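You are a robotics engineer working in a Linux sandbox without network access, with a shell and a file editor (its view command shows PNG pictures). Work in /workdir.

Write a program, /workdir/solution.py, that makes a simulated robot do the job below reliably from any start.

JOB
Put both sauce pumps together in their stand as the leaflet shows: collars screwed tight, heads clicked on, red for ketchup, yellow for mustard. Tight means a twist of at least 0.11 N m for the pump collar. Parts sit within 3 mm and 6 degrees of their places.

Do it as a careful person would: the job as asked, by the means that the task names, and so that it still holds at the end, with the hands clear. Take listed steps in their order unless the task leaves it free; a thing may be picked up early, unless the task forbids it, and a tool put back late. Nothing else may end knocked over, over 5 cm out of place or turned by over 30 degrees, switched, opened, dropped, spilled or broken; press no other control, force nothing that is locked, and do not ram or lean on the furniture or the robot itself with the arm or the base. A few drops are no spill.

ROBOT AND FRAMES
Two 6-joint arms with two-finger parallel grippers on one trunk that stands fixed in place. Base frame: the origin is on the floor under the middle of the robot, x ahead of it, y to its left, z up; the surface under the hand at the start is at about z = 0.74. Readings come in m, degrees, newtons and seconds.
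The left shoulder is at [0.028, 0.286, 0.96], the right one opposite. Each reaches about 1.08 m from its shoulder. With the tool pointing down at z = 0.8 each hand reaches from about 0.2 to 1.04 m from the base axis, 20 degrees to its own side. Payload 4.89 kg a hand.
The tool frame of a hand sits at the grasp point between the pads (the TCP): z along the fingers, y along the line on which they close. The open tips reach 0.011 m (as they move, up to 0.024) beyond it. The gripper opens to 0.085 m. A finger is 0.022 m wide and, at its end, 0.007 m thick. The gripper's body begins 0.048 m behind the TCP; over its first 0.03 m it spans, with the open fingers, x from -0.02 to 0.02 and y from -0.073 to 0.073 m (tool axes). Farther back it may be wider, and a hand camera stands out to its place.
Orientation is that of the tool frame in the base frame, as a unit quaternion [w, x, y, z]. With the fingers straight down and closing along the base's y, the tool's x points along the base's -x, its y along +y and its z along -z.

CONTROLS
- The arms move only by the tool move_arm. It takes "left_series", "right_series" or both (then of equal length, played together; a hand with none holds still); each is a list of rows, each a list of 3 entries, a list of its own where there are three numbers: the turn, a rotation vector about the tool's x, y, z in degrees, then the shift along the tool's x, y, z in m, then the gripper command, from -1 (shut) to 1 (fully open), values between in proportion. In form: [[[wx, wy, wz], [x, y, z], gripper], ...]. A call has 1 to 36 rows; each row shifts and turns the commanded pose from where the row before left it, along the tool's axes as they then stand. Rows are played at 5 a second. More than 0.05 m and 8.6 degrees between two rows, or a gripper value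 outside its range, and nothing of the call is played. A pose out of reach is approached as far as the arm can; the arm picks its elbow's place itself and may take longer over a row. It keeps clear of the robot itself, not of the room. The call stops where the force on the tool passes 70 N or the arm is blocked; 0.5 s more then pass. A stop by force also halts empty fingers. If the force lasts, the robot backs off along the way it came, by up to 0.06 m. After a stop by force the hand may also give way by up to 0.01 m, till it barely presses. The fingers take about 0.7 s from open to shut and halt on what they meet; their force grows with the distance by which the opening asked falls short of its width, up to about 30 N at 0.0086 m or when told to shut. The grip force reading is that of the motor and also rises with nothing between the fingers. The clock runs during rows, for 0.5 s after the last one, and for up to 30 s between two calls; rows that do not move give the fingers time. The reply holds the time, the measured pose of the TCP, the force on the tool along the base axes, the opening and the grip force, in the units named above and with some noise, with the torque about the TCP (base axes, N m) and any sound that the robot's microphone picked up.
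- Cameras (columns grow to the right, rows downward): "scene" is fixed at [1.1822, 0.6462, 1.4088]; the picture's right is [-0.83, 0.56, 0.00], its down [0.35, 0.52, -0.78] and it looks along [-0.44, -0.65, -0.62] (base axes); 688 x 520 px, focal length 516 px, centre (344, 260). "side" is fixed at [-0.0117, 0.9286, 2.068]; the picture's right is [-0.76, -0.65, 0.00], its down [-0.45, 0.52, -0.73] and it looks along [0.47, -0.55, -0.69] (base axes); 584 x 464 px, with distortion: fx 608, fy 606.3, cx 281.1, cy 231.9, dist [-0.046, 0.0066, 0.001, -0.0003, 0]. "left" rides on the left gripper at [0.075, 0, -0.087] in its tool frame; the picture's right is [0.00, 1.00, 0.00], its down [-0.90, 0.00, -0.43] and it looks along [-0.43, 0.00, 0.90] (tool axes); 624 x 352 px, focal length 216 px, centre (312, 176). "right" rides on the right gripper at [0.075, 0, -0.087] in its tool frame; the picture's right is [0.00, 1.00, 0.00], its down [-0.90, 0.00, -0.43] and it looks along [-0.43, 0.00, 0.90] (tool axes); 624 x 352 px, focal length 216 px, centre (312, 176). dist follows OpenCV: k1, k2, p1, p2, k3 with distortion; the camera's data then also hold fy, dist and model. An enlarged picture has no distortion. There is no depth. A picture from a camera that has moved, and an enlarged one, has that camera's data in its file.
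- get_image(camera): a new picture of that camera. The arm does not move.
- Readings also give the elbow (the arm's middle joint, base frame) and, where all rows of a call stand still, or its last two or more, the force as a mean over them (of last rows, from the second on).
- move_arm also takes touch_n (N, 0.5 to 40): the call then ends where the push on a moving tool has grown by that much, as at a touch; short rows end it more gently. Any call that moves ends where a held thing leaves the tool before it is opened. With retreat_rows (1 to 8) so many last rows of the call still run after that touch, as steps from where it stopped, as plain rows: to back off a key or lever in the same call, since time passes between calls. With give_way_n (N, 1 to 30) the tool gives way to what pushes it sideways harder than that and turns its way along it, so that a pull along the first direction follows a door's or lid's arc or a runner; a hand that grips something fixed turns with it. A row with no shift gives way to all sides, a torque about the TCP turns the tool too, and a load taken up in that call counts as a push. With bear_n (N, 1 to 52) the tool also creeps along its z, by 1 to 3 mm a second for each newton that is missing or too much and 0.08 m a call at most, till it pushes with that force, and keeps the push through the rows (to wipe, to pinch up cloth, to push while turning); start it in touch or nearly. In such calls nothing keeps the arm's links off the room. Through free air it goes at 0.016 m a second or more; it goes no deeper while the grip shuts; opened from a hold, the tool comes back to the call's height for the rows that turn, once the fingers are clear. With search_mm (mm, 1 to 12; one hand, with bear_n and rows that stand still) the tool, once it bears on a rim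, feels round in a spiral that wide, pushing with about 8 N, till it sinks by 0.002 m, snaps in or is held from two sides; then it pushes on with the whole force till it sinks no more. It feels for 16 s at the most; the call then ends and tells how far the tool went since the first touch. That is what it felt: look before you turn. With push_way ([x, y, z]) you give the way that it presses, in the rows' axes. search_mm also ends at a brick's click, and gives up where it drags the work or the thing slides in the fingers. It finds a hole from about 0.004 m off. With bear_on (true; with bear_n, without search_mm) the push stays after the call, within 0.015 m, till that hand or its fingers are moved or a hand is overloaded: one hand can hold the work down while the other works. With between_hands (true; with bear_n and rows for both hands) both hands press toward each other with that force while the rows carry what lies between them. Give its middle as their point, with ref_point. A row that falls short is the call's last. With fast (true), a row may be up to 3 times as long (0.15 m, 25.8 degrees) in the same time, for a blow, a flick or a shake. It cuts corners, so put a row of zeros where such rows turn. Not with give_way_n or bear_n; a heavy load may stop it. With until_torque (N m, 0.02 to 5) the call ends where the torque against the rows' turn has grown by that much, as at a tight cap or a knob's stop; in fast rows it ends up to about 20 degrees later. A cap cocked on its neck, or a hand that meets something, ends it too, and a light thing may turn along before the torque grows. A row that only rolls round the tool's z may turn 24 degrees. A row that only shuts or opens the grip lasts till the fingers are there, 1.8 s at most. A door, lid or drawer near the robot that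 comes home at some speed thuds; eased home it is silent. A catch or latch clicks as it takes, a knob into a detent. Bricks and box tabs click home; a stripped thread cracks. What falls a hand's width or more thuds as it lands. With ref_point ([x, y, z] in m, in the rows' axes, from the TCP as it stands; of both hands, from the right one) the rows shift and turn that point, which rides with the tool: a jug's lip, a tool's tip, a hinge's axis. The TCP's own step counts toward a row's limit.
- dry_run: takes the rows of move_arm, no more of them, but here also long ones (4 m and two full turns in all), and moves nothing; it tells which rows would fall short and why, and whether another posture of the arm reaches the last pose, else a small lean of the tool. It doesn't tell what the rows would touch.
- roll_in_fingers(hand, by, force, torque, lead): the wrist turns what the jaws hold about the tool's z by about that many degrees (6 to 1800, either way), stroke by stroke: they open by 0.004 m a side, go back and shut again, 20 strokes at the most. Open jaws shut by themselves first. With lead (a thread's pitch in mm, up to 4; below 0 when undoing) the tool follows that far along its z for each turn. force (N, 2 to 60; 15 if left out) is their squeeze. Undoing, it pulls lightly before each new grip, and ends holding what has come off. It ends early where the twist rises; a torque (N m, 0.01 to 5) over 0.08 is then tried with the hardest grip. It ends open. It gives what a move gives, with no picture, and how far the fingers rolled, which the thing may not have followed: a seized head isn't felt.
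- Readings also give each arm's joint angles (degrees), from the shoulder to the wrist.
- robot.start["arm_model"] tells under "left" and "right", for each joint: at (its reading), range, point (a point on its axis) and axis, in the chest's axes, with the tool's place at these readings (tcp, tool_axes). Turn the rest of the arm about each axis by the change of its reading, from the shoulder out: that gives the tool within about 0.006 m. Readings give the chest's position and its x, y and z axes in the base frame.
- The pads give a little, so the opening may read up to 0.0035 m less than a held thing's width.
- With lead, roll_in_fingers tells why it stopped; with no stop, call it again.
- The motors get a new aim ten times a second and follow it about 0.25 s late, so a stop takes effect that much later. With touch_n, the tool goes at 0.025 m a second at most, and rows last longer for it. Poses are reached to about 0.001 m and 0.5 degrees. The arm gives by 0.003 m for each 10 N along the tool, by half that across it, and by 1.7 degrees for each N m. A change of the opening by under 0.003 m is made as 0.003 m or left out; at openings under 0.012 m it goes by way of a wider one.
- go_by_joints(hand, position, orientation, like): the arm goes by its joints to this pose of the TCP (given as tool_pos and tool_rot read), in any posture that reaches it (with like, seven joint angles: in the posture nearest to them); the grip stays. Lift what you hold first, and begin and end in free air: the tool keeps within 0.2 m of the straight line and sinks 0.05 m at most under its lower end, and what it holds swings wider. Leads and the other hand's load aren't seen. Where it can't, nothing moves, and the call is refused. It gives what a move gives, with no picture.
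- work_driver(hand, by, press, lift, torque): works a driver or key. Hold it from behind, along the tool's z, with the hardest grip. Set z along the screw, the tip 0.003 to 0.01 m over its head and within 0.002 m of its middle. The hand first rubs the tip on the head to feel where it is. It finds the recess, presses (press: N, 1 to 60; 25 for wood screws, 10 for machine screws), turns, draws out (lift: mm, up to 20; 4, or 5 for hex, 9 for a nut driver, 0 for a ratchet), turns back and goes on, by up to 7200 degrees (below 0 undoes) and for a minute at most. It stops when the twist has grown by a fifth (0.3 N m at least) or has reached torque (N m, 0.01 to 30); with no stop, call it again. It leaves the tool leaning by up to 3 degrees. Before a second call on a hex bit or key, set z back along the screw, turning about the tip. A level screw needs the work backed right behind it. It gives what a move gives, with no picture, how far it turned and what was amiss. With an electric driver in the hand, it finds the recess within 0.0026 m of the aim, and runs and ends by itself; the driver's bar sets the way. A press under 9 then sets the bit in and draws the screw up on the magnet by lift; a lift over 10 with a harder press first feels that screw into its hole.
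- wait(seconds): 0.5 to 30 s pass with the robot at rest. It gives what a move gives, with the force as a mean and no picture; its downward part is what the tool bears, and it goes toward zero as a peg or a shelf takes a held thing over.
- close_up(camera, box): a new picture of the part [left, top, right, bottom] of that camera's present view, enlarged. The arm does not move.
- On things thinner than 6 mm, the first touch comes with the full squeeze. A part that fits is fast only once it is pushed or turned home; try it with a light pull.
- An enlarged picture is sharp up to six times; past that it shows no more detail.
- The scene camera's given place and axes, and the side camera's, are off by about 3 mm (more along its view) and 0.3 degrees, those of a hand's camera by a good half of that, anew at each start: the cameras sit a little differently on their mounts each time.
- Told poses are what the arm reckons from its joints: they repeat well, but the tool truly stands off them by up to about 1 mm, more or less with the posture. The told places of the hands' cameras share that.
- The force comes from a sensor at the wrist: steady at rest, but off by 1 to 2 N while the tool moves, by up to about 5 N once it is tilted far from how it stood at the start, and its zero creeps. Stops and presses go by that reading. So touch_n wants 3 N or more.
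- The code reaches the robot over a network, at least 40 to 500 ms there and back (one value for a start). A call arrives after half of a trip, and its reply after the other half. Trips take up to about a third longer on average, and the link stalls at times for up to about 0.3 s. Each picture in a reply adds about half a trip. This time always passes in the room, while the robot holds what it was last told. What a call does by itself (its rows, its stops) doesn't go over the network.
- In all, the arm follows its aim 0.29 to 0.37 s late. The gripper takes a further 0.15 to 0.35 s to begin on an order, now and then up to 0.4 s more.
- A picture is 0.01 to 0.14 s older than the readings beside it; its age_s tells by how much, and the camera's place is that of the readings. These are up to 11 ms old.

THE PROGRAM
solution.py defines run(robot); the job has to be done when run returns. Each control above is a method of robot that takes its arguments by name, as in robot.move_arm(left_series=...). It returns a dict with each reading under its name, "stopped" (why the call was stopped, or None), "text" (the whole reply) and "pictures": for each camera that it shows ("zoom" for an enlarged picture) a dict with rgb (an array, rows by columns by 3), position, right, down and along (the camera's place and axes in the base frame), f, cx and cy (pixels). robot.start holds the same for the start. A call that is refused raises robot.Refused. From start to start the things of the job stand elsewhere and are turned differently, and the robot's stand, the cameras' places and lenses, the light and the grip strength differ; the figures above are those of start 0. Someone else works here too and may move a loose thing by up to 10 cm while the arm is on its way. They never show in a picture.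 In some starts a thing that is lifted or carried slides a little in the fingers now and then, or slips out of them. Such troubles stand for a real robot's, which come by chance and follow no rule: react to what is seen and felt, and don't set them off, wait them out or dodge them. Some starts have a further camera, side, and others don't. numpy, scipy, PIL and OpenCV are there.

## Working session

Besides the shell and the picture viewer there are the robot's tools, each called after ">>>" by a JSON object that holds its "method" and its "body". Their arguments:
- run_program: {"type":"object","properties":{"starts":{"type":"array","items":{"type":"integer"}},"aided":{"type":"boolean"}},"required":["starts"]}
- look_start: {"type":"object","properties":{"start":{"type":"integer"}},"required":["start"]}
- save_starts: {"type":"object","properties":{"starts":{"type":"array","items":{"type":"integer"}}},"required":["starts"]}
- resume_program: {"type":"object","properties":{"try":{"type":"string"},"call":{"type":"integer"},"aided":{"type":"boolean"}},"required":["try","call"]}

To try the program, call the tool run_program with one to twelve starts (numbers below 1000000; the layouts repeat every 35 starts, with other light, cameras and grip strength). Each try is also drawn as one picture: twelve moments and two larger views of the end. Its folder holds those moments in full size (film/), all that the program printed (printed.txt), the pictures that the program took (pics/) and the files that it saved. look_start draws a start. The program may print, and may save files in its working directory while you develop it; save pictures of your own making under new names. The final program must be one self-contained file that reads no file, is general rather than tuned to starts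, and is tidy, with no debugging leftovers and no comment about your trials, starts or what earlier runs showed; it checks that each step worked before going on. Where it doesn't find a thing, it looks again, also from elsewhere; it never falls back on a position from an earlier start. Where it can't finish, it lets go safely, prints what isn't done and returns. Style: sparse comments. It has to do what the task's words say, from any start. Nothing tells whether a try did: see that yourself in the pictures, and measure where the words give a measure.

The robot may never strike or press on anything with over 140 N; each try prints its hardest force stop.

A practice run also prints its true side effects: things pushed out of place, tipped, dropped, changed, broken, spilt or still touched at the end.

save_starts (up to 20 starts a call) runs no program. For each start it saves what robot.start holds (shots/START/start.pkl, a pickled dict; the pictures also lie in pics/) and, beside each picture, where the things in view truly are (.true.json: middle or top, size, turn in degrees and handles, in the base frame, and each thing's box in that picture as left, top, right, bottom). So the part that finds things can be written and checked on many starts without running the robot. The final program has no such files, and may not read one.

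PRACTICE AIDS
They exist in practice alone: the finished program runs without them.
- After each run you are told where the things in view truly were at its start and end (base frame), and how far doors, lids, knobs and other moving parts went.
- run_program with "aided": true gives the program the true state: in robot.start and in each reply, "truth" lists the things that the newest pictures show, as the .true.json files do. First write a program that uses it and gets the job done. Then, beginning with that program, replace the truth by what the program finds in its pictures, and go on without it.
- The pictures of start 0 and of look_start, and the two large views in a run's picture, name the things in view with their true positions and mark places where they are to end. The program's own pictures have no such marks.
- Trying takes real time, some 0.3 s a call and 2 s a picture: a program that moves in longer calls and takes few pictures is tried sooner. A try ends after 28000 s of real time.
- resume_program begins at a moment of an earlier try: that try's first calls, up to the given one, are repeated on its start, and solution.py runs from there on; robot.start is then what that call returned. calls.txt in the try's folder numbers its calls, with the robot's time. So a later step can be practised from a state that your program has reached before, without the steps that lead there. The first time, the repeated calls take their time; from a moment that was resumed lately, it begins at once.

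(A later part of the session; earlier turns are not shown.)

>>> {"method": "run_program", "body": {"starts": [10,11,16,17,18,19,20,21,22,23,24,28], "aided": true}}

```text
start 10: the program ran to its end; ended at 1101 s after 504 calls; force stops 0; side effects: none; picture: runs/036_start10/film.png
truly, at the start (base frame, m): sauce pump stand middle [0.727, 0.018, 0.765], turned -85.0 degrees; sauce jar middle [0.893, 0.418, 0.789], turned -14.0 degrees; steel jar cover middle [0.86, 0.282, 0.759], turned -16.0 degrees; pump barrel middle [0.778, 0.399, 0.801], turned 110.0 degrees; valve ball middle [0.836, 0.186, 0.756], turned 125.0 degrees; pump spring middle [0.697, 0.258, 0.773], turned 92.0 degrees; pump plunger middle [0.775, 0.285, 0.787], turned -90.0 degrees; sauce jar middle [0.875, -0.35, 0.79], turned -70.0 degrees; steel jar cover middle [0.88, -0.225, 0.759], turned -90.0 degrees; pump barrel middle [0.678, -0.17, 0.801], turned -72.0 degrees; valve ball middle [0.727, -0.353, 0.756], turned 8.0 degrees; pump spring middle [0.784, -0.26, 0.773], turned 140.0 degrees; pump plunger middle [0.805, -0.173, 0.787], turned 37.0 degrees; pump collar middle [0.676, 0.185, 0.756], turned 73.0 degrees; red pump head middle [0.673, 0.429, 0.754], turned -156.0 degrees; pump collar middle [0.712, -0.255, 0.756], turned -129.0 degrees
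truly, at the end (base frame, m): sauce pump stand middle [0.727, 0.018, 0.765], turned -85.0 degrees; sauce jar middle [0.722, 0.078, 0.79], turned -97.0 degrees; steel jar cover middle [0.722, 0.078, 0.838], turned -129.0 degrees; pump barrel middle [0.722, 0.079, 0.817], turned 135.0 degrees; valve ball middle [0.723, 0.078, 0.777], turned 126.0 degrees; pump spring middle [0.722, 0.079, 0.812], turned 83.0 degrees; pump plunger middle [0.723, 0.078, 0.876], turned -120.0 degrees; sauce jar middle [0.731, -0.042, 0.79], turned 34.0 degrees; steel jar cover middle [0.731, -0.042, 0.838], turned 68.0 degrees; pump barrel middle [0.731, -0.043, 0.817], turned -76.0 degrees; valve ball middle [0.731, -0.043, 0.777], turned -6.0 degrees; pump spring middle [0.732, -0.043, 0.812], turned 155.0 degrees; pump plunger middle [0.732, -0.044, 0.876], turned 37.0 degrees; pump collar middle [0.722, 0.079, 0.867], turned -4.0 degrees; red pump head middle [0.706, 0.077, 0.915], turned -86.0 degrees; pump collar middle [0.731, -0.043, 0.867], turned -15.0 degrees
Mishap: the left arm was stopped on its way.
Mishap: the cover has slipped out.
Mishap: the cover has slipped out.
Mishap: the cover could not be taken.
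Both pumps are assembled.

start 11: the program ran to its end; ended at 852 s after 358 calls; force stops 0; side effects: none; picture: runs/036_start11/film.png
truly, at the start (base frame, m): sauce pump stand middle [0.745, -0.01, 0.765], turned -90.0 degrees; sauce jar middle [0.88, 0.356, 0.79], turned 54.0 degrees; steel jar cover middle [0.88, 0.225, 0.759], turned -90.0 degrees; pump barrel middle [0.749, 0.463, 0.758], turned 99.0 degrees; valve ball middle [0.699, 0.15, 0.748], turned 56.0 degrees; pump spring middle [0.802, 0.195, 0.773], turned 110.0 degrees; pump plunger middle [0.803, 0.246, 0.787], turned -57.0 degrees; sauce jar middle [0.913, -0.427, 0.788], turned 152.0 degrees; steel jar cover middle [0.88, -0.225, 0.759], turned -90.0 degrees; pump barrel middle [0.815, -0.354, 0.801], turned -82.0 degrees; valve ball middle [0.896, -0.292, 0.756], turned 94.0 degrees; pump spring middle [0.677, -0.168, 0.773], turned 31.0 degrees; pump plunger middle [0.682, -0.403, 0.787], turned -77.0 degrees; pump collar middle [0.649, 0.241, 0.755], turned 33.0 degrees; red pump head middle [0.682, 0.412, 0.759], turned -152.0 degrees; pump collar middle [0.747, -0.176, 0.756], turned -8.0 degrees
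truly, at the end (base frame, m): sauce pump stand middle [0.745, -0.01, 0.765], turned -90.0 degrees; sauce jar middle [0.745, 0.05, 0.79], turned -20.0 degrees; steel jar cover middle [0.746, 0.051, 0.838], turned -122.0 degrees; pump barrel middle [0.746, 0.051, 0.817], turned -31.0 degrees; valve ball middle [0.746, 0.052, 0.777], turned 117.0 degrees; pump spring middle [0.746, 0.051, 0.812], turned 87.0 degrees; pump plunger middle [0.745, 0.051, 0.876], turned -44.0 degrees; sauce jar middle [0.745, -0.07, 0.79], turned -102.0 degrees; steel jar cover middle [0.745, -0.07, 0.838], turned -75.0 degrees; pump barrel middle [0.745, -0.07, 0.817], turned -75.0 degrees; valve ball middle [0.746, -0.07, 0.777], turned -162.0 degrees; pump spring middle [0.745, -0.07, 0.812], turned -13.0 degrees; pump plunger middle [0.746, -0.07, 0.876], turned -123.0 degrees; pump collar middle [0.746, 0.051, 0.867], turned -4.0 degrees; red pump head middle [0.728, 0.051, 0.915], turned -90.0 degrees; pump collar middle [0.745, -0.07, 0.867], turned 74.0 degrees
Both pumps are assembled.

start 16: the program ran to its end; ended at 1035 s after 462 calls; force stops 0; side effects: none; picture: runs/036_start16/film.png
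truly, at the start (base frame, m): sauce pump stand middle [0.669, 0.011, 0.765], turned -78.0 degrees; sauce jar middle [0.948, 0.349, 0.789], turned -115.0 degrees; steel jar cover middle [0.88, 0.225, 0.759], turned -90.0 degrees; pump barrel middle [0.662, 0.455, 0.758], turned 42.0 degrees; valve ball middle [0.7, 0.176, 0.756], turned 41.0 degrees; pump spring middle [0.808, 0.437, 0.75], turned 12.0 degrees; pump plunger middle [0.809, 0.208, 0.787], turned 50.0 degrees; sauce jar middle [0.915, -0.377, 0.79], turned -10.0 degrees; steel jar cover middle [0.881, -0.226, 0.759], turned -91.0 degrees; pump barrel middle [0.793, -0.459, 0.758], turned 177.0 degrees; valve ball middle [0.808, -0.319, 0.756], turned 85.0 degrees; pump spring middle [0.775, -0.165, 0.773], turned -76.0 degrees; pump plunger middle [0.646, -0.111, 0.754], turned -2.0 degrees; pump collar middle [0.718, 0.241, 0.756], turned 159.0 degrees; red pump head middle [0.693, 0.355, 0.759], turned -90.0 degrees; pump collar middle [0.65, -0.279, 0.755], turned -19.0 degrees
truly, at the end (base frame, m): sauce pump stand middle [0.669, 0.011, 0.765], turned -78.0 degrees; sauce jar middle [0.658, 0.07, 0.79], turned -167.0 degrees; steel jar cover middle [0.658, 0.07, 0.838], turned -158.0 degrees; pump barrel middle [0.658, 0.071, 0.817], turned 91.0 degrees; valve ball middle [0.658, 0.071, 0.777], turned 80.0 degrees; pump spring middle [0.658, 0.071, 0.812], turned -179.0 degrees; pump plunger middle [0.658, 0.07, 0.876], turned -59.0 degrees; sauce jar middle [0.681, -0.048, 0.79], turned 96.0 degrees; steel jar cover middle [0.681, -0.048, 0.838], turned -71.0 degrees; pump barrel middle [0.68, -0.048, 0.817], turned 136.0 degrees; valve ball middle [0.68, -0.047, 0.777], turned 96.0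 degrees; pump spring middle [0.68, -0.048, 0.812], turned -80.0 degrees; pump plunger middle [0.68, -0.049, 0.876], turned -50.0 degrees; pump collar middle [0.658, 0.071, 0.867], turned 134.0 degrees; red pump head middle [0.642, 0.066, 0.916], turned -78.0 degrees; pump collar middle [0.68, -0.048, 0.867], turned 21.0 degrees
Mishap: the barrel has slipped out.
Mishap: the plunger could not be taken.
Both pumps are assembled.

start 17: the program ran to its end; ended at 961 s after 419 calls; force stops 0; side effects: none; picture: runs/036_start17/film.png
truly, at the start (base frame, m): sauce pump stand middle [0.78, -0.1, 0.765], turned -90.0 degrees; sauce jar middle [0.879, 0.279, 0.79], turned 99.0 degrees; steel jar cover middle [0.88, 0.125, 0.759], turned -90.0 degrees; pump barrel middle [0.775, 0.26, 0.801], turned -90.0 degrees; valve ball middle [0.803, 0.111, 0.756], turned 56.0 degrees; pump spring middle [0.646, 0.053, 0.765], turned 138.0 degrees; pump plunger middle [0.714, 0.138, 0.787], turned 124.0 degrees; sauce jar middle [0.912, -0.52, 0.789], turned -41.0 degrees; steel jar cover middle [0.88, -0.325, 0.759], turned -90.0 degrees; pump barrel middle [0.775, -0.46, 0.801], turned -90.0 degrees; valve ball middle [0.802, -0.327, 0.756], turned -32.0 degrees; pump spring middle [0.721, -0.249, 0.765], turned -169.0 degrees; pump plunger middle [0.735, -0.294, 0.787], turned 118.0 degrees; pump collar middle [0.71, 0.08, 0.756], turned -1.0 degrees; red pump head middle [0.652, 0.305, 0.759], turned -145.0 degrees; pump collar middle [0.677, -0.332, 0.756], turned 107.0 degrees
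truly, at the end (base frame, m): sauce pump stand middle [0.78, -0.1, 0.765], turned -90.0 degrees; sauce jar middle [0.78, -0.041, 0.79], turned 24.0 degrees; steel jar cover middle [0.78, -0.042, 0.838], turned -102.0 degrees; pump barrel middle [0.78, -0.043, 0.817], turned -91.0 degrees; valve ball middle [0.78, -0.044, 0.777], turned -1.0 degrees; pump spring middle [0.78, -0.043, 0.812], turned -171.0 degrees; pump plunger middle [0.779, -0.043, 0.876], turned -12.0 degrees; sauce jar middle [0.781, -0.161, 0.79], turned 55.0 degrees; steel jar cover middle [0.781, -0.161, 0.838], turned -63.0 degrees; pump barrel middle [0.782, -0.161, 0.817], turned -102.0 degrees; valve ball middle [0.782, -0.161, 0.777], turned 167.0 degrees; pump spring middle [0.782, -0.161, 0.812], turned -133.0 degrees; pump plunger middle [0.783, -0.161, 0.876], turned 150.0 degrees; pump collar middle [0.78, -0.043, 0.867], turned 13.0 degrees; red pump head middle [0.762, -0.043, 0.915], turned -90.0 degrees; pump collar middle [0.782, -0.161, 0.867], turned 26.0 degrees
Mishap: the spring does not sit right.
Both pumps are assembled.

start 18: the program ran to its end; ended at 846 s after 387 calls; force stops 0; side effects: none; picture: runs/036_start18/film.png
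truly, at the start (base frame, m): sauce pump stand middle [0.689, -0.004, 0.765], turned -104.0 degrees; sauce jar middle [0.927, 0.393, 0.79], turned 3.0 degrees; steel jar cover middle [0.88, 0.225, 0.759], turned -90.0 degrees; pump barrel middle [0.838, 0.356, 0.801], turned 29.0 degrees; valve ball middle [0.727, 0.179, 0.756], turned -117.0 degrees; pump spring middle [0.771, 0.253, 0.773], turned -44.0 degrees; pump plunger middle [0.664, 0.18, 0.787], turned -172.0 degrees; sauce jar middle [0.954, -0.373, 0.788], turned 159.0 degrees; steel jar cover middle [0.88, -0.225, 0.759], turned -90.0 degrees; pump barrel middle [0.704, -0.292, 0.801], turned -116.0 degrees; valve ball middle [0.81, -0.18, 0.756], turned 9.0 degrees; pump spring middle [0.799, -0.438, 0.75], turned 180.0 degrees; pump plunger middle [0.693, -0.233, 0.787], turned 118.0 degrees; pump collar middle [0.7, 0.28, 0.756], turned -90.0 degrees; red pump head middle [0.651, 0.369, 0.759], turned -127.0 degrees; pump collar middle [0.751, -0.182, 0.756], turned -49.0 degrees
truly, at the end (base frame, m): sauce pump stand middle [0.689, -0.004, 0.765], turned -104.0 degrees; sauce jar middle [0.705, 0.054, 0.79], turned -86.0 degrees; steel jar cover middle [0.705, 0.054, 0.838], turned 163.0 degrees; pump barrel middle [0.705, 0.054, 0.817], turned 16.0 degrees; valve ball middle [0.706, 0.053, 0.777], turned -119.0 degrees; pump spring middle [0.706, 0.054, 0.812], turned -60.0 degrees; pump plunger middle [0.706, 0.054, 0.876], turned 174.0 degrees; sauce jar middle [0.674, -0.064, 0.79], turned -178.0 degrees; steel jar cover middle [0.673, -0.064, 0.838], turned 45.0 degrees; pump barrel middle [0.674, -0.065, 0.817], turned -135.0 degrees; valve ball middle [0.674, -0.066, 0.777], turned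 -4.0 degrees; pump spring middle [0.674, -0.065, 0.812], turned 60.0 degrees; pump plunger middle [0.674, -0.065, 0.876], turned 178.0 degrees; pump collar middle [0.705, 0.054, 0.867], turned -126.0 degrees; red pump head middle [0.69, 0.059, 0.916], turned -104.0 degrees; pump collar middle [0.674, -0.065, 0.867], turned 29.0 degrees
Mishap: the cover could not be taken.
Both pumps are assembled.

start 19: the program ran to its end; ended at 858 s after 379 calls; force stops 0; side effects: none; picture: runs/036_start19/film.png
truly, at the start (base frame, m): sauce pump stand middle [0.752, 0.016, 0.765], turned -84.0 degrees; sauce jar middle [0.891, 0.418, 0.789], turned 38.0 degrees; steel jar cover middle [0.88, 0.225, 0.759], turned -90.0 degrees; pump barrel middle [0.75, 0.46, 0.758], turned -118.0 degrees; valve ball middle [0.807, 0.216, 0.756], turned 32.0 degrees; pump spring middle [0.87, 0.312, 0.773], turned 106.0 degrees; pump plunger middle [0.772, 0.321, 0.787], turned 105.0 degrees; sauce jar middle [0.896, -0.358, 0.79], turned 178.0 degrees; steel jar cover middle [0.88, -0.225, 0.759], turned -90.0 degrees; pump barrel middle [0.566, -0.145, 0.758], turned 40.0 degrees; valve ball middle [0.753, -0.316, 0.756], turned -50.0 degrees; pump spring middle [0.729, -0.209, 0.773], turned -177.0 degrees; pump plunger middle [0.707, -0.42, 0.779], turned -147.0 degrees; pump collar middle [0.727, 0.27, 0.756], turned -15.0 degrees; red pump head middle [0.695, 0.343, 0.759], turned 89.0 degrees; pump collar middle [0.644, -0.229, 0.754], turned 172.0 degrees
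truly, at the end (base frame, m): sauce pump stand middle [0.752, 0.016, 0.765], turned -84.0 degrees; sauce jar middle [0.746, 0.075, 0.79], turned -47.0 degrees; steel jar cover middle [0.746, 0.075, 0.838], turned -105.0 degrees; pump barrel middle [0.746, 0.074, 0.817], turned 152.0 degrees; valve ball middle [0.746, 0.075, 0.777], turned -27.0 degrees; pump spring middle [0.747, 0.074, 0.812], turned 65.0 degrees; pump plunger middle [0.747, 0.074, 0.876], turned 71.0 degrees; sauce jar middle [0.757, -0.044, 0.79], turned -76.0 degrees; steel jar cover middle [0.757, -0.044, 0.838], turned -90.0 degrees; pump barrel middle [0.757, -0.044, 0.817], turned -112.0 degrees; valve ball middle [0.757, -0.044, 0.777], turned 139.0 degrees; pump spring middle [0.757, -0.044, 0.812], turned 128.0 degrees; pump plunger middle [0.756, -0.044, 0.876], turned -179.0 degrees; pump collar middle [0.746, 0.074, 0.867], turned -40.0 degrees; red pump head middle [0.731, 0.072, 0.916], turned -84.0 degrees; pump collar middle [0.757, -0.044, 0.867], turned -161.0 degrees
Both pumps are assembled.

start 20: the program ran to its end; ended at 864 s after 402 calls; force stops 0; side effects: none; picture: runs/036_start20/film.png
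truly, at the start (base frame, m): sauce pump stand middle [0.675, -0.006, 0.765], turned -91.0 degrees; sauce jar middle [0.95, 0.398, 0.789], turned -42.0 degrees; steel jar cover middle [0.88, 0.225, 0.759], turned -90.0 degrees; pump barrel middle [0.777, 0.397, 0.801], turned -66.0 degrees; valve ball middle [0.762, 0.248, 0.756], turned 15.0 degrees; pump spring middle [0.775, 0.215, 0.773], turned -90.0 degrees; pump plunger middle [0.616, 0.195, 0.779], turned 152.0 degrees; sauce jar middle [0.888, -0.359, 0.79], turned -19.0 degrees; steel jar cover middle [0.88, -0.225, 0.759], turned -90.0 degrees; pump barrel middle [0.775, -0.36, 0.801], turned -90.0 degrees; valve ball middle [0.723, -0.217, 0.756], turned 107.0 degrees; pump spring middle [0.687, -0.276, 0.773], turned -151.0 degrees; pump plunger middle [0.678, -0.233, 0.787], turned 121.0 degrees; pump collar middle [0.756, 0.156, 0.754], turned -5.0 degrees; red pump head middle [0.678, 0.356, 0.759], turned -1.0 degrees; pump collar middle [0.791, -0.156, 0.755], turned -8.0 degrees
truly, at the end (base frame, m): sauce pump stand middle [0.675, -0.006, 0.765], turned -91.0 degrees; sauce jar middle [0.677, 0.055, 0.79], turned -106.0 degrees; steel jar cover middle [0.678, 0.054, 0.838], turned -151.0 degrees; pump barrel middle [0.679, 0.055, 0.817], turned -63.0 degrees; valve ball middle [0.679, 0.055, 0.777], turned 73.0 degrees; pump spring middle [0.679, 0.055, 0.812], turned -106.0 degrees; pump plunger middle [0.679, 0.056, 0.876], turned 179.0 degrees; sauce jar middle [0.674, -0.066, 0.79], turned 87.0 degrees; steel jar cover middle [0.674, -0.066, 0.838], turned -75.0 degrees; pump barrel middle [0.674, -0.065, 0.817], turned -77.0 degrees; valve ball middle [0.673, -0.065, 0.777], turned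 125.0 degrees; pump spring middle [0.674, -0.065, 0.812], turned -112.0 degrees; pump plunger middle [0.674, -0.066, 0.876], turned 148.0 degrees; pump collar middle [0.679, 0.055, 0.867], turned 60.0 degrees; red pump head middle [0.662, 0.057, 0.916], turned -92.0 degrees; pump collar middle [0.674, -0.065, 0.867], turned 96.0 degrees
Mishap: the head has slipped out.
Both pumps are assembled.

start 21: the program ran to its end; ended at 821 s after 357 calls; force stops 0; side effects: none; picture: runs/036_start21/film.png
truly, at the start (base frame, m): sauce pump stand middle [0.761, 0.052, 0.765], turned -90.0 degrees; sauce jar middle [0.953, 0.428, 0.788], turned 31.0 degrees; steel jar cover middle [0.88, 0.275, 0.759], turned -90.0 degrees; pump barrel middle [0.775, 0.41, 0.801], turned -90.0 degrees; valve ball middle [0.657, 0.296, 0.756], turned 123.0 degrees; pump spring middle [0.781, 0.503, 0.75], turned -2.0 degrees; pump plunger middle [0.718, 0.269, 0.787], turned 96.0 degrees; sauce jar middle [0.947, -0.315, 0.789], turned -46.0 degrees; steel jar cover middle [0.88, -0.175, 0.759], turned -90.0 degrees; pump barrel middle [0.842, -0.415, 0.758], turned 113.0 degrees; valve ball middle [0.704, -0.295, 0.756], turned 110.0 degrees; pump spring middle [0.811, -0.252, 0.773], turned -4.0 degrees; pump plunger middle [0.739, -0.118, 0.787], turned -145.0 degrees; pump collar middle [0.656, 0.225, 0.755], turned 76.0 degrees; red pump head middle [0.725, 0.332, 0.759], turned -37.0 degrees; pump collar middle [0.646, -0.131, 0.754], turned 25.0 degrees
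truly, at the end (base frame, m): sauce pump stand middle [0.761, 0.052, 0.765], turned -90.0 degrees; sauce jar middle [0.76, 0.112, 0.79], turned -36.0 degrees; steel jar cover middle [0.761, 0.112, 0.838], turned -75.0 degrees; pump barrel middle [0.761, 0.113, 0.817], turned -105.0 degrees; valve ball middle [0.762, 0.113, 0.777], turned -124.0 degrees; pump spring middle [0.762, 0.113, 0.812], turned -158.0 degrees; pump plunger middle [0.761, 0.112, 0.876], turned -23.0 degrees; sauce jar middle [0.762, -0.008, 0.79], turned -10.0 degrees; steel jar cover middle [0.762, -0.009, 0.838], turned -70.0 degrees; pump barrel middle [0.762, -0.009, 0.817], turned -169.0 degrees; valve ball middle [0.762, -0.008, 0.777], turned -168.0 degrees; pump spring middle [0.762, -0.009, 0.812], turned 47.0 degrees; pump plunger middle [0.763, -0.009, 0.876], turned -167.0 degrees; pump collar middle [0.761, 0.113, 0.867], turned 92.0 degrees; red pump head middle [0.745, 0.111, 0.916], turned -90.0 degrees; pump collar middle [0.762, -0.009, 0.867], turned 26.0 degrees
Both pumps are assembled.

start 22: the program ran to its end; ended at 903 s after 378 calls; force stops 0; side effects: none; picture: runs/036_start22/film.png
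truly, at the start (base frame, m): sauce pump stand middle [0.669, 0.002, 0.765], turned 97.0 degrees; sauce jar middle [0.926, 0.416, 0.79], turned -121.0 degrees; steel jar cover middle [0.88, 0.225, 0.759], turned -90.0 degrees; pump barrel middle [0.603, 0.42, 0.758], turned -96.0 degrees; valve ball middle [0.778, 0.25, 0.756], turned -151.0 degrees; pump spring middle [0.663, 0.332, 0.773], turned 166.0 degrees; pump plunger middle [0.835, 0.3, 0.787], turned 125.0 degrees; sauce jar middle [0.921, -0.418, 0.789], turned 69.0 degrees; steel jar cover middle [0.88, -0.225, 0.759], turned -90.0 degrees; pump barrel middle [0.679, -0.356, 0.801], turned -107.0 degrees; valve ball middle [0.664, -0.217, 0.756], turned 165.0 degrees; pump spring middle [0.795, -0.404, 0.773], turned -139.0 degrees; pump plunger middle [0.783, -0.172, 0.787], turned 156.0 degrees; pump collar middle [0.726, 0.261, 0.756], turned -163.0 degrees; red pump head middle [0.631, 0.23, 0.754], turned -84.0 degrees; pump collar middle [0.718, -0.186, 0.756], turned -80.0 degrees
truly, at the end (base frame, m): sauce pump stand middle [0.669, 0.002, 0.765], turned 97.0 degrees; sauce jar middle [0.677, -0.058, 0.79], turned 148.0 degrees; steel jar cover middle [0.678, -0.058, 0.838], turned -148.0 degrees; pump barrel middle [0.678, -0.059, 0.817], turned 73.0 degrees; valve ball middle [0.677, -0.058, 0.777], turned -32.0 degrees; pump spring middle [0.677, -0.059, 0.812], turned -168.0 degrees; pump plunger middle [0.677, -0.059, 0.876], turned 141.0 degrees; sauce jar middle [0.662, 0.061, 0.79], turned -154.0 degrees; steel jar cover middle [0.661, 0.061, 0.838], turned 165.0 degrees; pump barrel middle [0.661, 0.061, 0.817], turned -60.0 degrees; valve ball middle [0.662, 0.061, 0.777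], turned 46.0 degrees; pump spring middle [0.661, 0.061, 0.812], turned -149.0 degrees; pump plunger middle [0.661, 0.061, 0.876], turned 153.0 degrees; pump collar middle [0.678, -0.059, 0.867], turned 177.0 degrees; red pump head middle [0.693, -0.057, 0.915], turned 98.0 degrees; pump collar middle [0.661, 0.061, 0.867], turned -135.0 degrees
Both pumps are assembled.

start 23: the program ran to its end; ended at 942 s after 387 calls; force stops 0; side effects: none; picture: runs/036_start23/film.png
truly, at the start (base frame, m): sauce pump stand middle [0.767, 0.055, 0.765], turned -87.0 degrees; sauce jar middle [0.878, 0.447, 0.79], turned 84.0 degrees; steel jar cover middle [0.88, 0.275, 0.759], turned -90.0 degrees; pump barrel middle [0.692, 0.328, 0.801], turned -134.0 degrees; valve ball middle [0.764, 0.312, 0.756], turned 126.0 degrees; pump spring middle [0.711, 0.486, 0.75], turned -168.0 degrees; pump plunger middle [0.799, 0.253, 0.787], turned 165.0 degrees; sauce jar middle [0.88, -0.29, 0.79], turned -90.0 degrees; steel jar cover middle [0.85, -0.148, 0.759], turned 112.0 degrees; pump barrel middle [0.751, -0.185, 0.801], turned -5.0 degrees; valve ball middle [0.882, -0.368, 0.748], turned 58.0 degrees; pump spring middle [0.739, -0.236, 0.773], turned 171.0 degrees; pump plunger middle [0.662, -0.196, 0.787], turned 92.0 degrees; pump collar middle [0.705, 0.217, 0.756], turned 180.0 degrees; red pump head middle [0.719, 0.397, 0.759], turned -85.0 degrees; pump collar middle [0.68, -0.261, 0.756], turned 2.0 degrees
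truly, at the end (base frame, m): sauce pump stand middle [0.767, 0.055, 0.765], turned -87.0 degrees; sauce jar middle [0.764, 0.115, 0.79], turned -6.0 degrees; steel jar cover middle [0.763, 0.114, 0.838], turned -105.0 degrees; pump barrel middle [0.763, 0.114, 0.817], turned -104.0 degrees; valve ball middle [0.763, 0.115, 0.777], turned -143.0 degrees; pump spring middle [0.763, 0.114, 0.812], turned 0.0 degrees; pump plunger middle [0.763, 0.115, 0.876], turned 2.0 degrees; sauce jar middle [0.771, -0.005, 0.79], turned 44.0 degrees; steel jar cover middle [0.771, -0.006, 0.838], turned -109.0 degrees; pump barrel middle [0.772, -0.006, 0.817], turned -16.0 degrees; valve ball middle [0.772, -0.007, 0.777], turned 162.0 degrees; pump spring middle [0.772, -0.006, 0.812], turned -176.0 degrees; pump plunger middle [0.772, -0.006, 0.876], turned 120.0 degrees; pump collar middle [0.763, 0.114, 0.867], turned -127.0 degrees; red pump head middle [0.746, 0.115, 0.916], turned -87.0 degrees; pump collar middle [0.772, -0.006, 0.867], turned 172.0 degrees
Mishap: the cover has slipped out.
Both pumps are assembled.

start 24: the program ran to its end; ended at 859 s after 370 calls; force stops 0; side effects: none; picture: runs/036_start24/film.png
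truly, at the start (base frame, m): sauce pump stand middle [0.712, 0.116, 0.765], turned -92.0 degrees; sauce jar middle [0.895, 0.527, 0.788], turned -68.0 degrees; steel jar cover middle [0.88, 0.325, 0.759], turned -90.0 degrees; pump barrel middle [0.727, 0.341, 0.801], turned 16.0 degrees; valve ball middle [0.724, 0.402, 0.756], turned 70.0 degrees; pump spring middle [0.912, 0.398, 0.773], turned 93.0 degrees; pump plunger middle [0.735, 0.275, 0.787], turned 32.0 degrees; sauce jar middle [0.927, -0.315, 0.788], turned 22.0 degrees; steel jar cover middle [0.879, -0.116, 0.759], turned -89.0 degrees; pump barrel middle [0.627, -0.294, 0.758], turned 162.0 degrees; valve ball middle [0.873, -0.218, 0.756], turned -36.0 degrees; pump spring middle [0.737, -0.109, 0.773], turned 107.0 degrees; pump plunger middle [0.806, -0.102, 0.787], turned -56.0 degrees; pump collar middle [0.668, 0.376, 0.756], turned -94.0 degrees; red pump head middle [0.697, 0.489, 0.759], turned -169.0 degrees; pump collar middle [0.701, -0.311, 0.754], turned 36.0 degrees
truly, at the end (base frame, m): sauce pump stand middle [0.712, 0.116, 0.765], turned -92.0 degrees; sauce jar middle [0.714, 0.176, 0.79], turned -148.0 degrees; steel jar cover middle [0.715, 0.175, 0.838], turned -87.0 degrees; pump barrel middle [0.715, 0.175, 0.817], turned 75.0 degrees; valve ball middle [0.715, 0.175, 0.777], turned 40.0 degrees; pump spring middle [0.715, 0.175, 0.812], turned 80.0 degrees; pump plunger middle [0.715, 0.175, 0.876], turned -12.0 degrees; sauce jar middle [0.71, 0.056, 0.79], turned 120.0 degrees; steel jar cover middle [0.711, 0.056, 0.838], turned -77.0 degrees; pump barrel middle [0.71, 0.056, 0.817], turned -41.0 degrees; valve ball middle [0.71, 0.055, 0.777], turned -72.0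 degrees; pump spring middle [0.711, 0.055, 0.812], turned 161.0 degrees; pump plunger middle [0.711, 0.055, 0.876], turned -12.0 degrees; pump collar middle [0.715, 0.175, 0.867], turned -85.0 degrees; red pump head middle [0.699, 0.176, 0.915], turned -92.0 degrees; pump collar middle [0.71, 0.056, 0.867], turned 178.0 degrees
Both pumps are assembled.

start 28: the program ran to its end; ended at 854 s after 362 calls; force stops 0; side effects: none; picture: runs/036_start28/film.png
truly, at the start (base frame, m): sauce pump stand middle [0.734, 0.085, 0.765], turned -93.0 degrees; sauce jar middle [0.892, 0.493, 0.79], turned 50.0 degrees; steel jar cover middle [0.88, 0.325, 0.759], turned -90.0 degrees; pump barrel middle [0.692, 0.57, 0.758], turned -11.0 degrees; valve ball middle [0.747, 0.363, 0.756], turned 16.0 degrees; pump spring middle [0.622, 0.312, 0.75], turned 80.0 degrees; pump plunger middle [0.802, 0.371, 0.787], turned -112.0 degrees; sauce jar middle [0.949, -0.261, 0.789], turned -11.0 degrees; steel jar cover middle [0.883, -0.094, 0.759], turned 80.0 degrees; pump barrel middle [0.706, -0.083, 0.801], turned 11.0 degrees; valve ball middle [0.647, -0.137, 0.748], turned 50.0 degrees; pump spring middle [0.729, -0.317, 0.765], turned -102.0 degrees; pump plunger middle [0.855, -0.234, 0.787], turned 53.0 degrees; pump collar middle [0.671, 0.389, 0.756], turned -93.0 degrees; red pump head middle [0.697, 0.302, 0.759], turned 168.0 degrees; pump collar middle [0.716, -0.192, 0.756], turned -106.0 degrees
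truly, at the end (base frame, m): sauce pump stand middle [0.734, 0.085, 0.765], turned -93.0 degrees; sauce jar middle [0.738, 0.145, 0.79], turned -26.0 degrees; steel jar cover middle [0.737, 0.146, 0.838], turned -135.0 degrees; pump barrel middle [0.738, 0.146, 0.817], turned 107.0 degrees; valve ball middle [0.738, 0.146, 0.777], turned -29.0 degrees; pump spring middle [0.738, 0.147, 0.812], turned 127.0 degrees; pump plunger middle [0.738, 0.147, 0.876], turned -76.0 degrees; sauce jar middle [0.732, 0.024, 0.79], turned 40.0 degrees; steel jar cover middle [0.733, 0.024, 0.838], turned 80.0 degrees; pump barrel middle [0.733, 0.024, 0.817], turned -61.0 degrees; valve ball middle [0.733, 0.024, 0.777], turned 79.0 degrees; pump spring middle [0.733, 0.024, 0.812], turned 51.0 degrees; pump plunger middle [0.733, 0.024, 0.876], turned -53.0 degrees; pump collar middle [0.738, 0.146, 0.867], turned -112.0 degrees; red pump head middle [0.722, 0.148, 0.916], turned -93.0 degrees; pump collar middle [0.733, 0.024, 0.867], turned 35.0 degrees
Both pumps are assembled.
```

```bash
cd /workdir; wc -l src/*.py; grep -h TROUBLE runs/036_start10/log.txt runs/036_start17/log.txt; ls runs | tail -20
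```

```text
   113 src/a_head.py
    58 src/b_arm.py
   237 src/c_shapes.py
   166 src/d_see.py
   216 src/e_find.py
   475 src/f_plan.py
   169 src/g_rig.py
   538 src/h_job.py
  1972 total
  TROUBLE [96 t198.7] Missing: the left arm was stopped on its way
  TROUBLE [97 t203.0] Missing: the cover has slipped out
  TROUBLE [171 t334.5] Missing: the cover has slipped out
  TROUBLE [204 t390.2] Missing: the cover could not be taken
  TROUBLE [195 t432.6] Missing: the spring does not sit right
028_start2
029_start2
030_start2
031_start2
032_start2
033_start2
034_start2
035_start2
036_start10
036_start11
036_start16
036_start17
036_start18
036_start19
036_start20
036_start21
036_start22
036_start23
036_start24
036_start28
```

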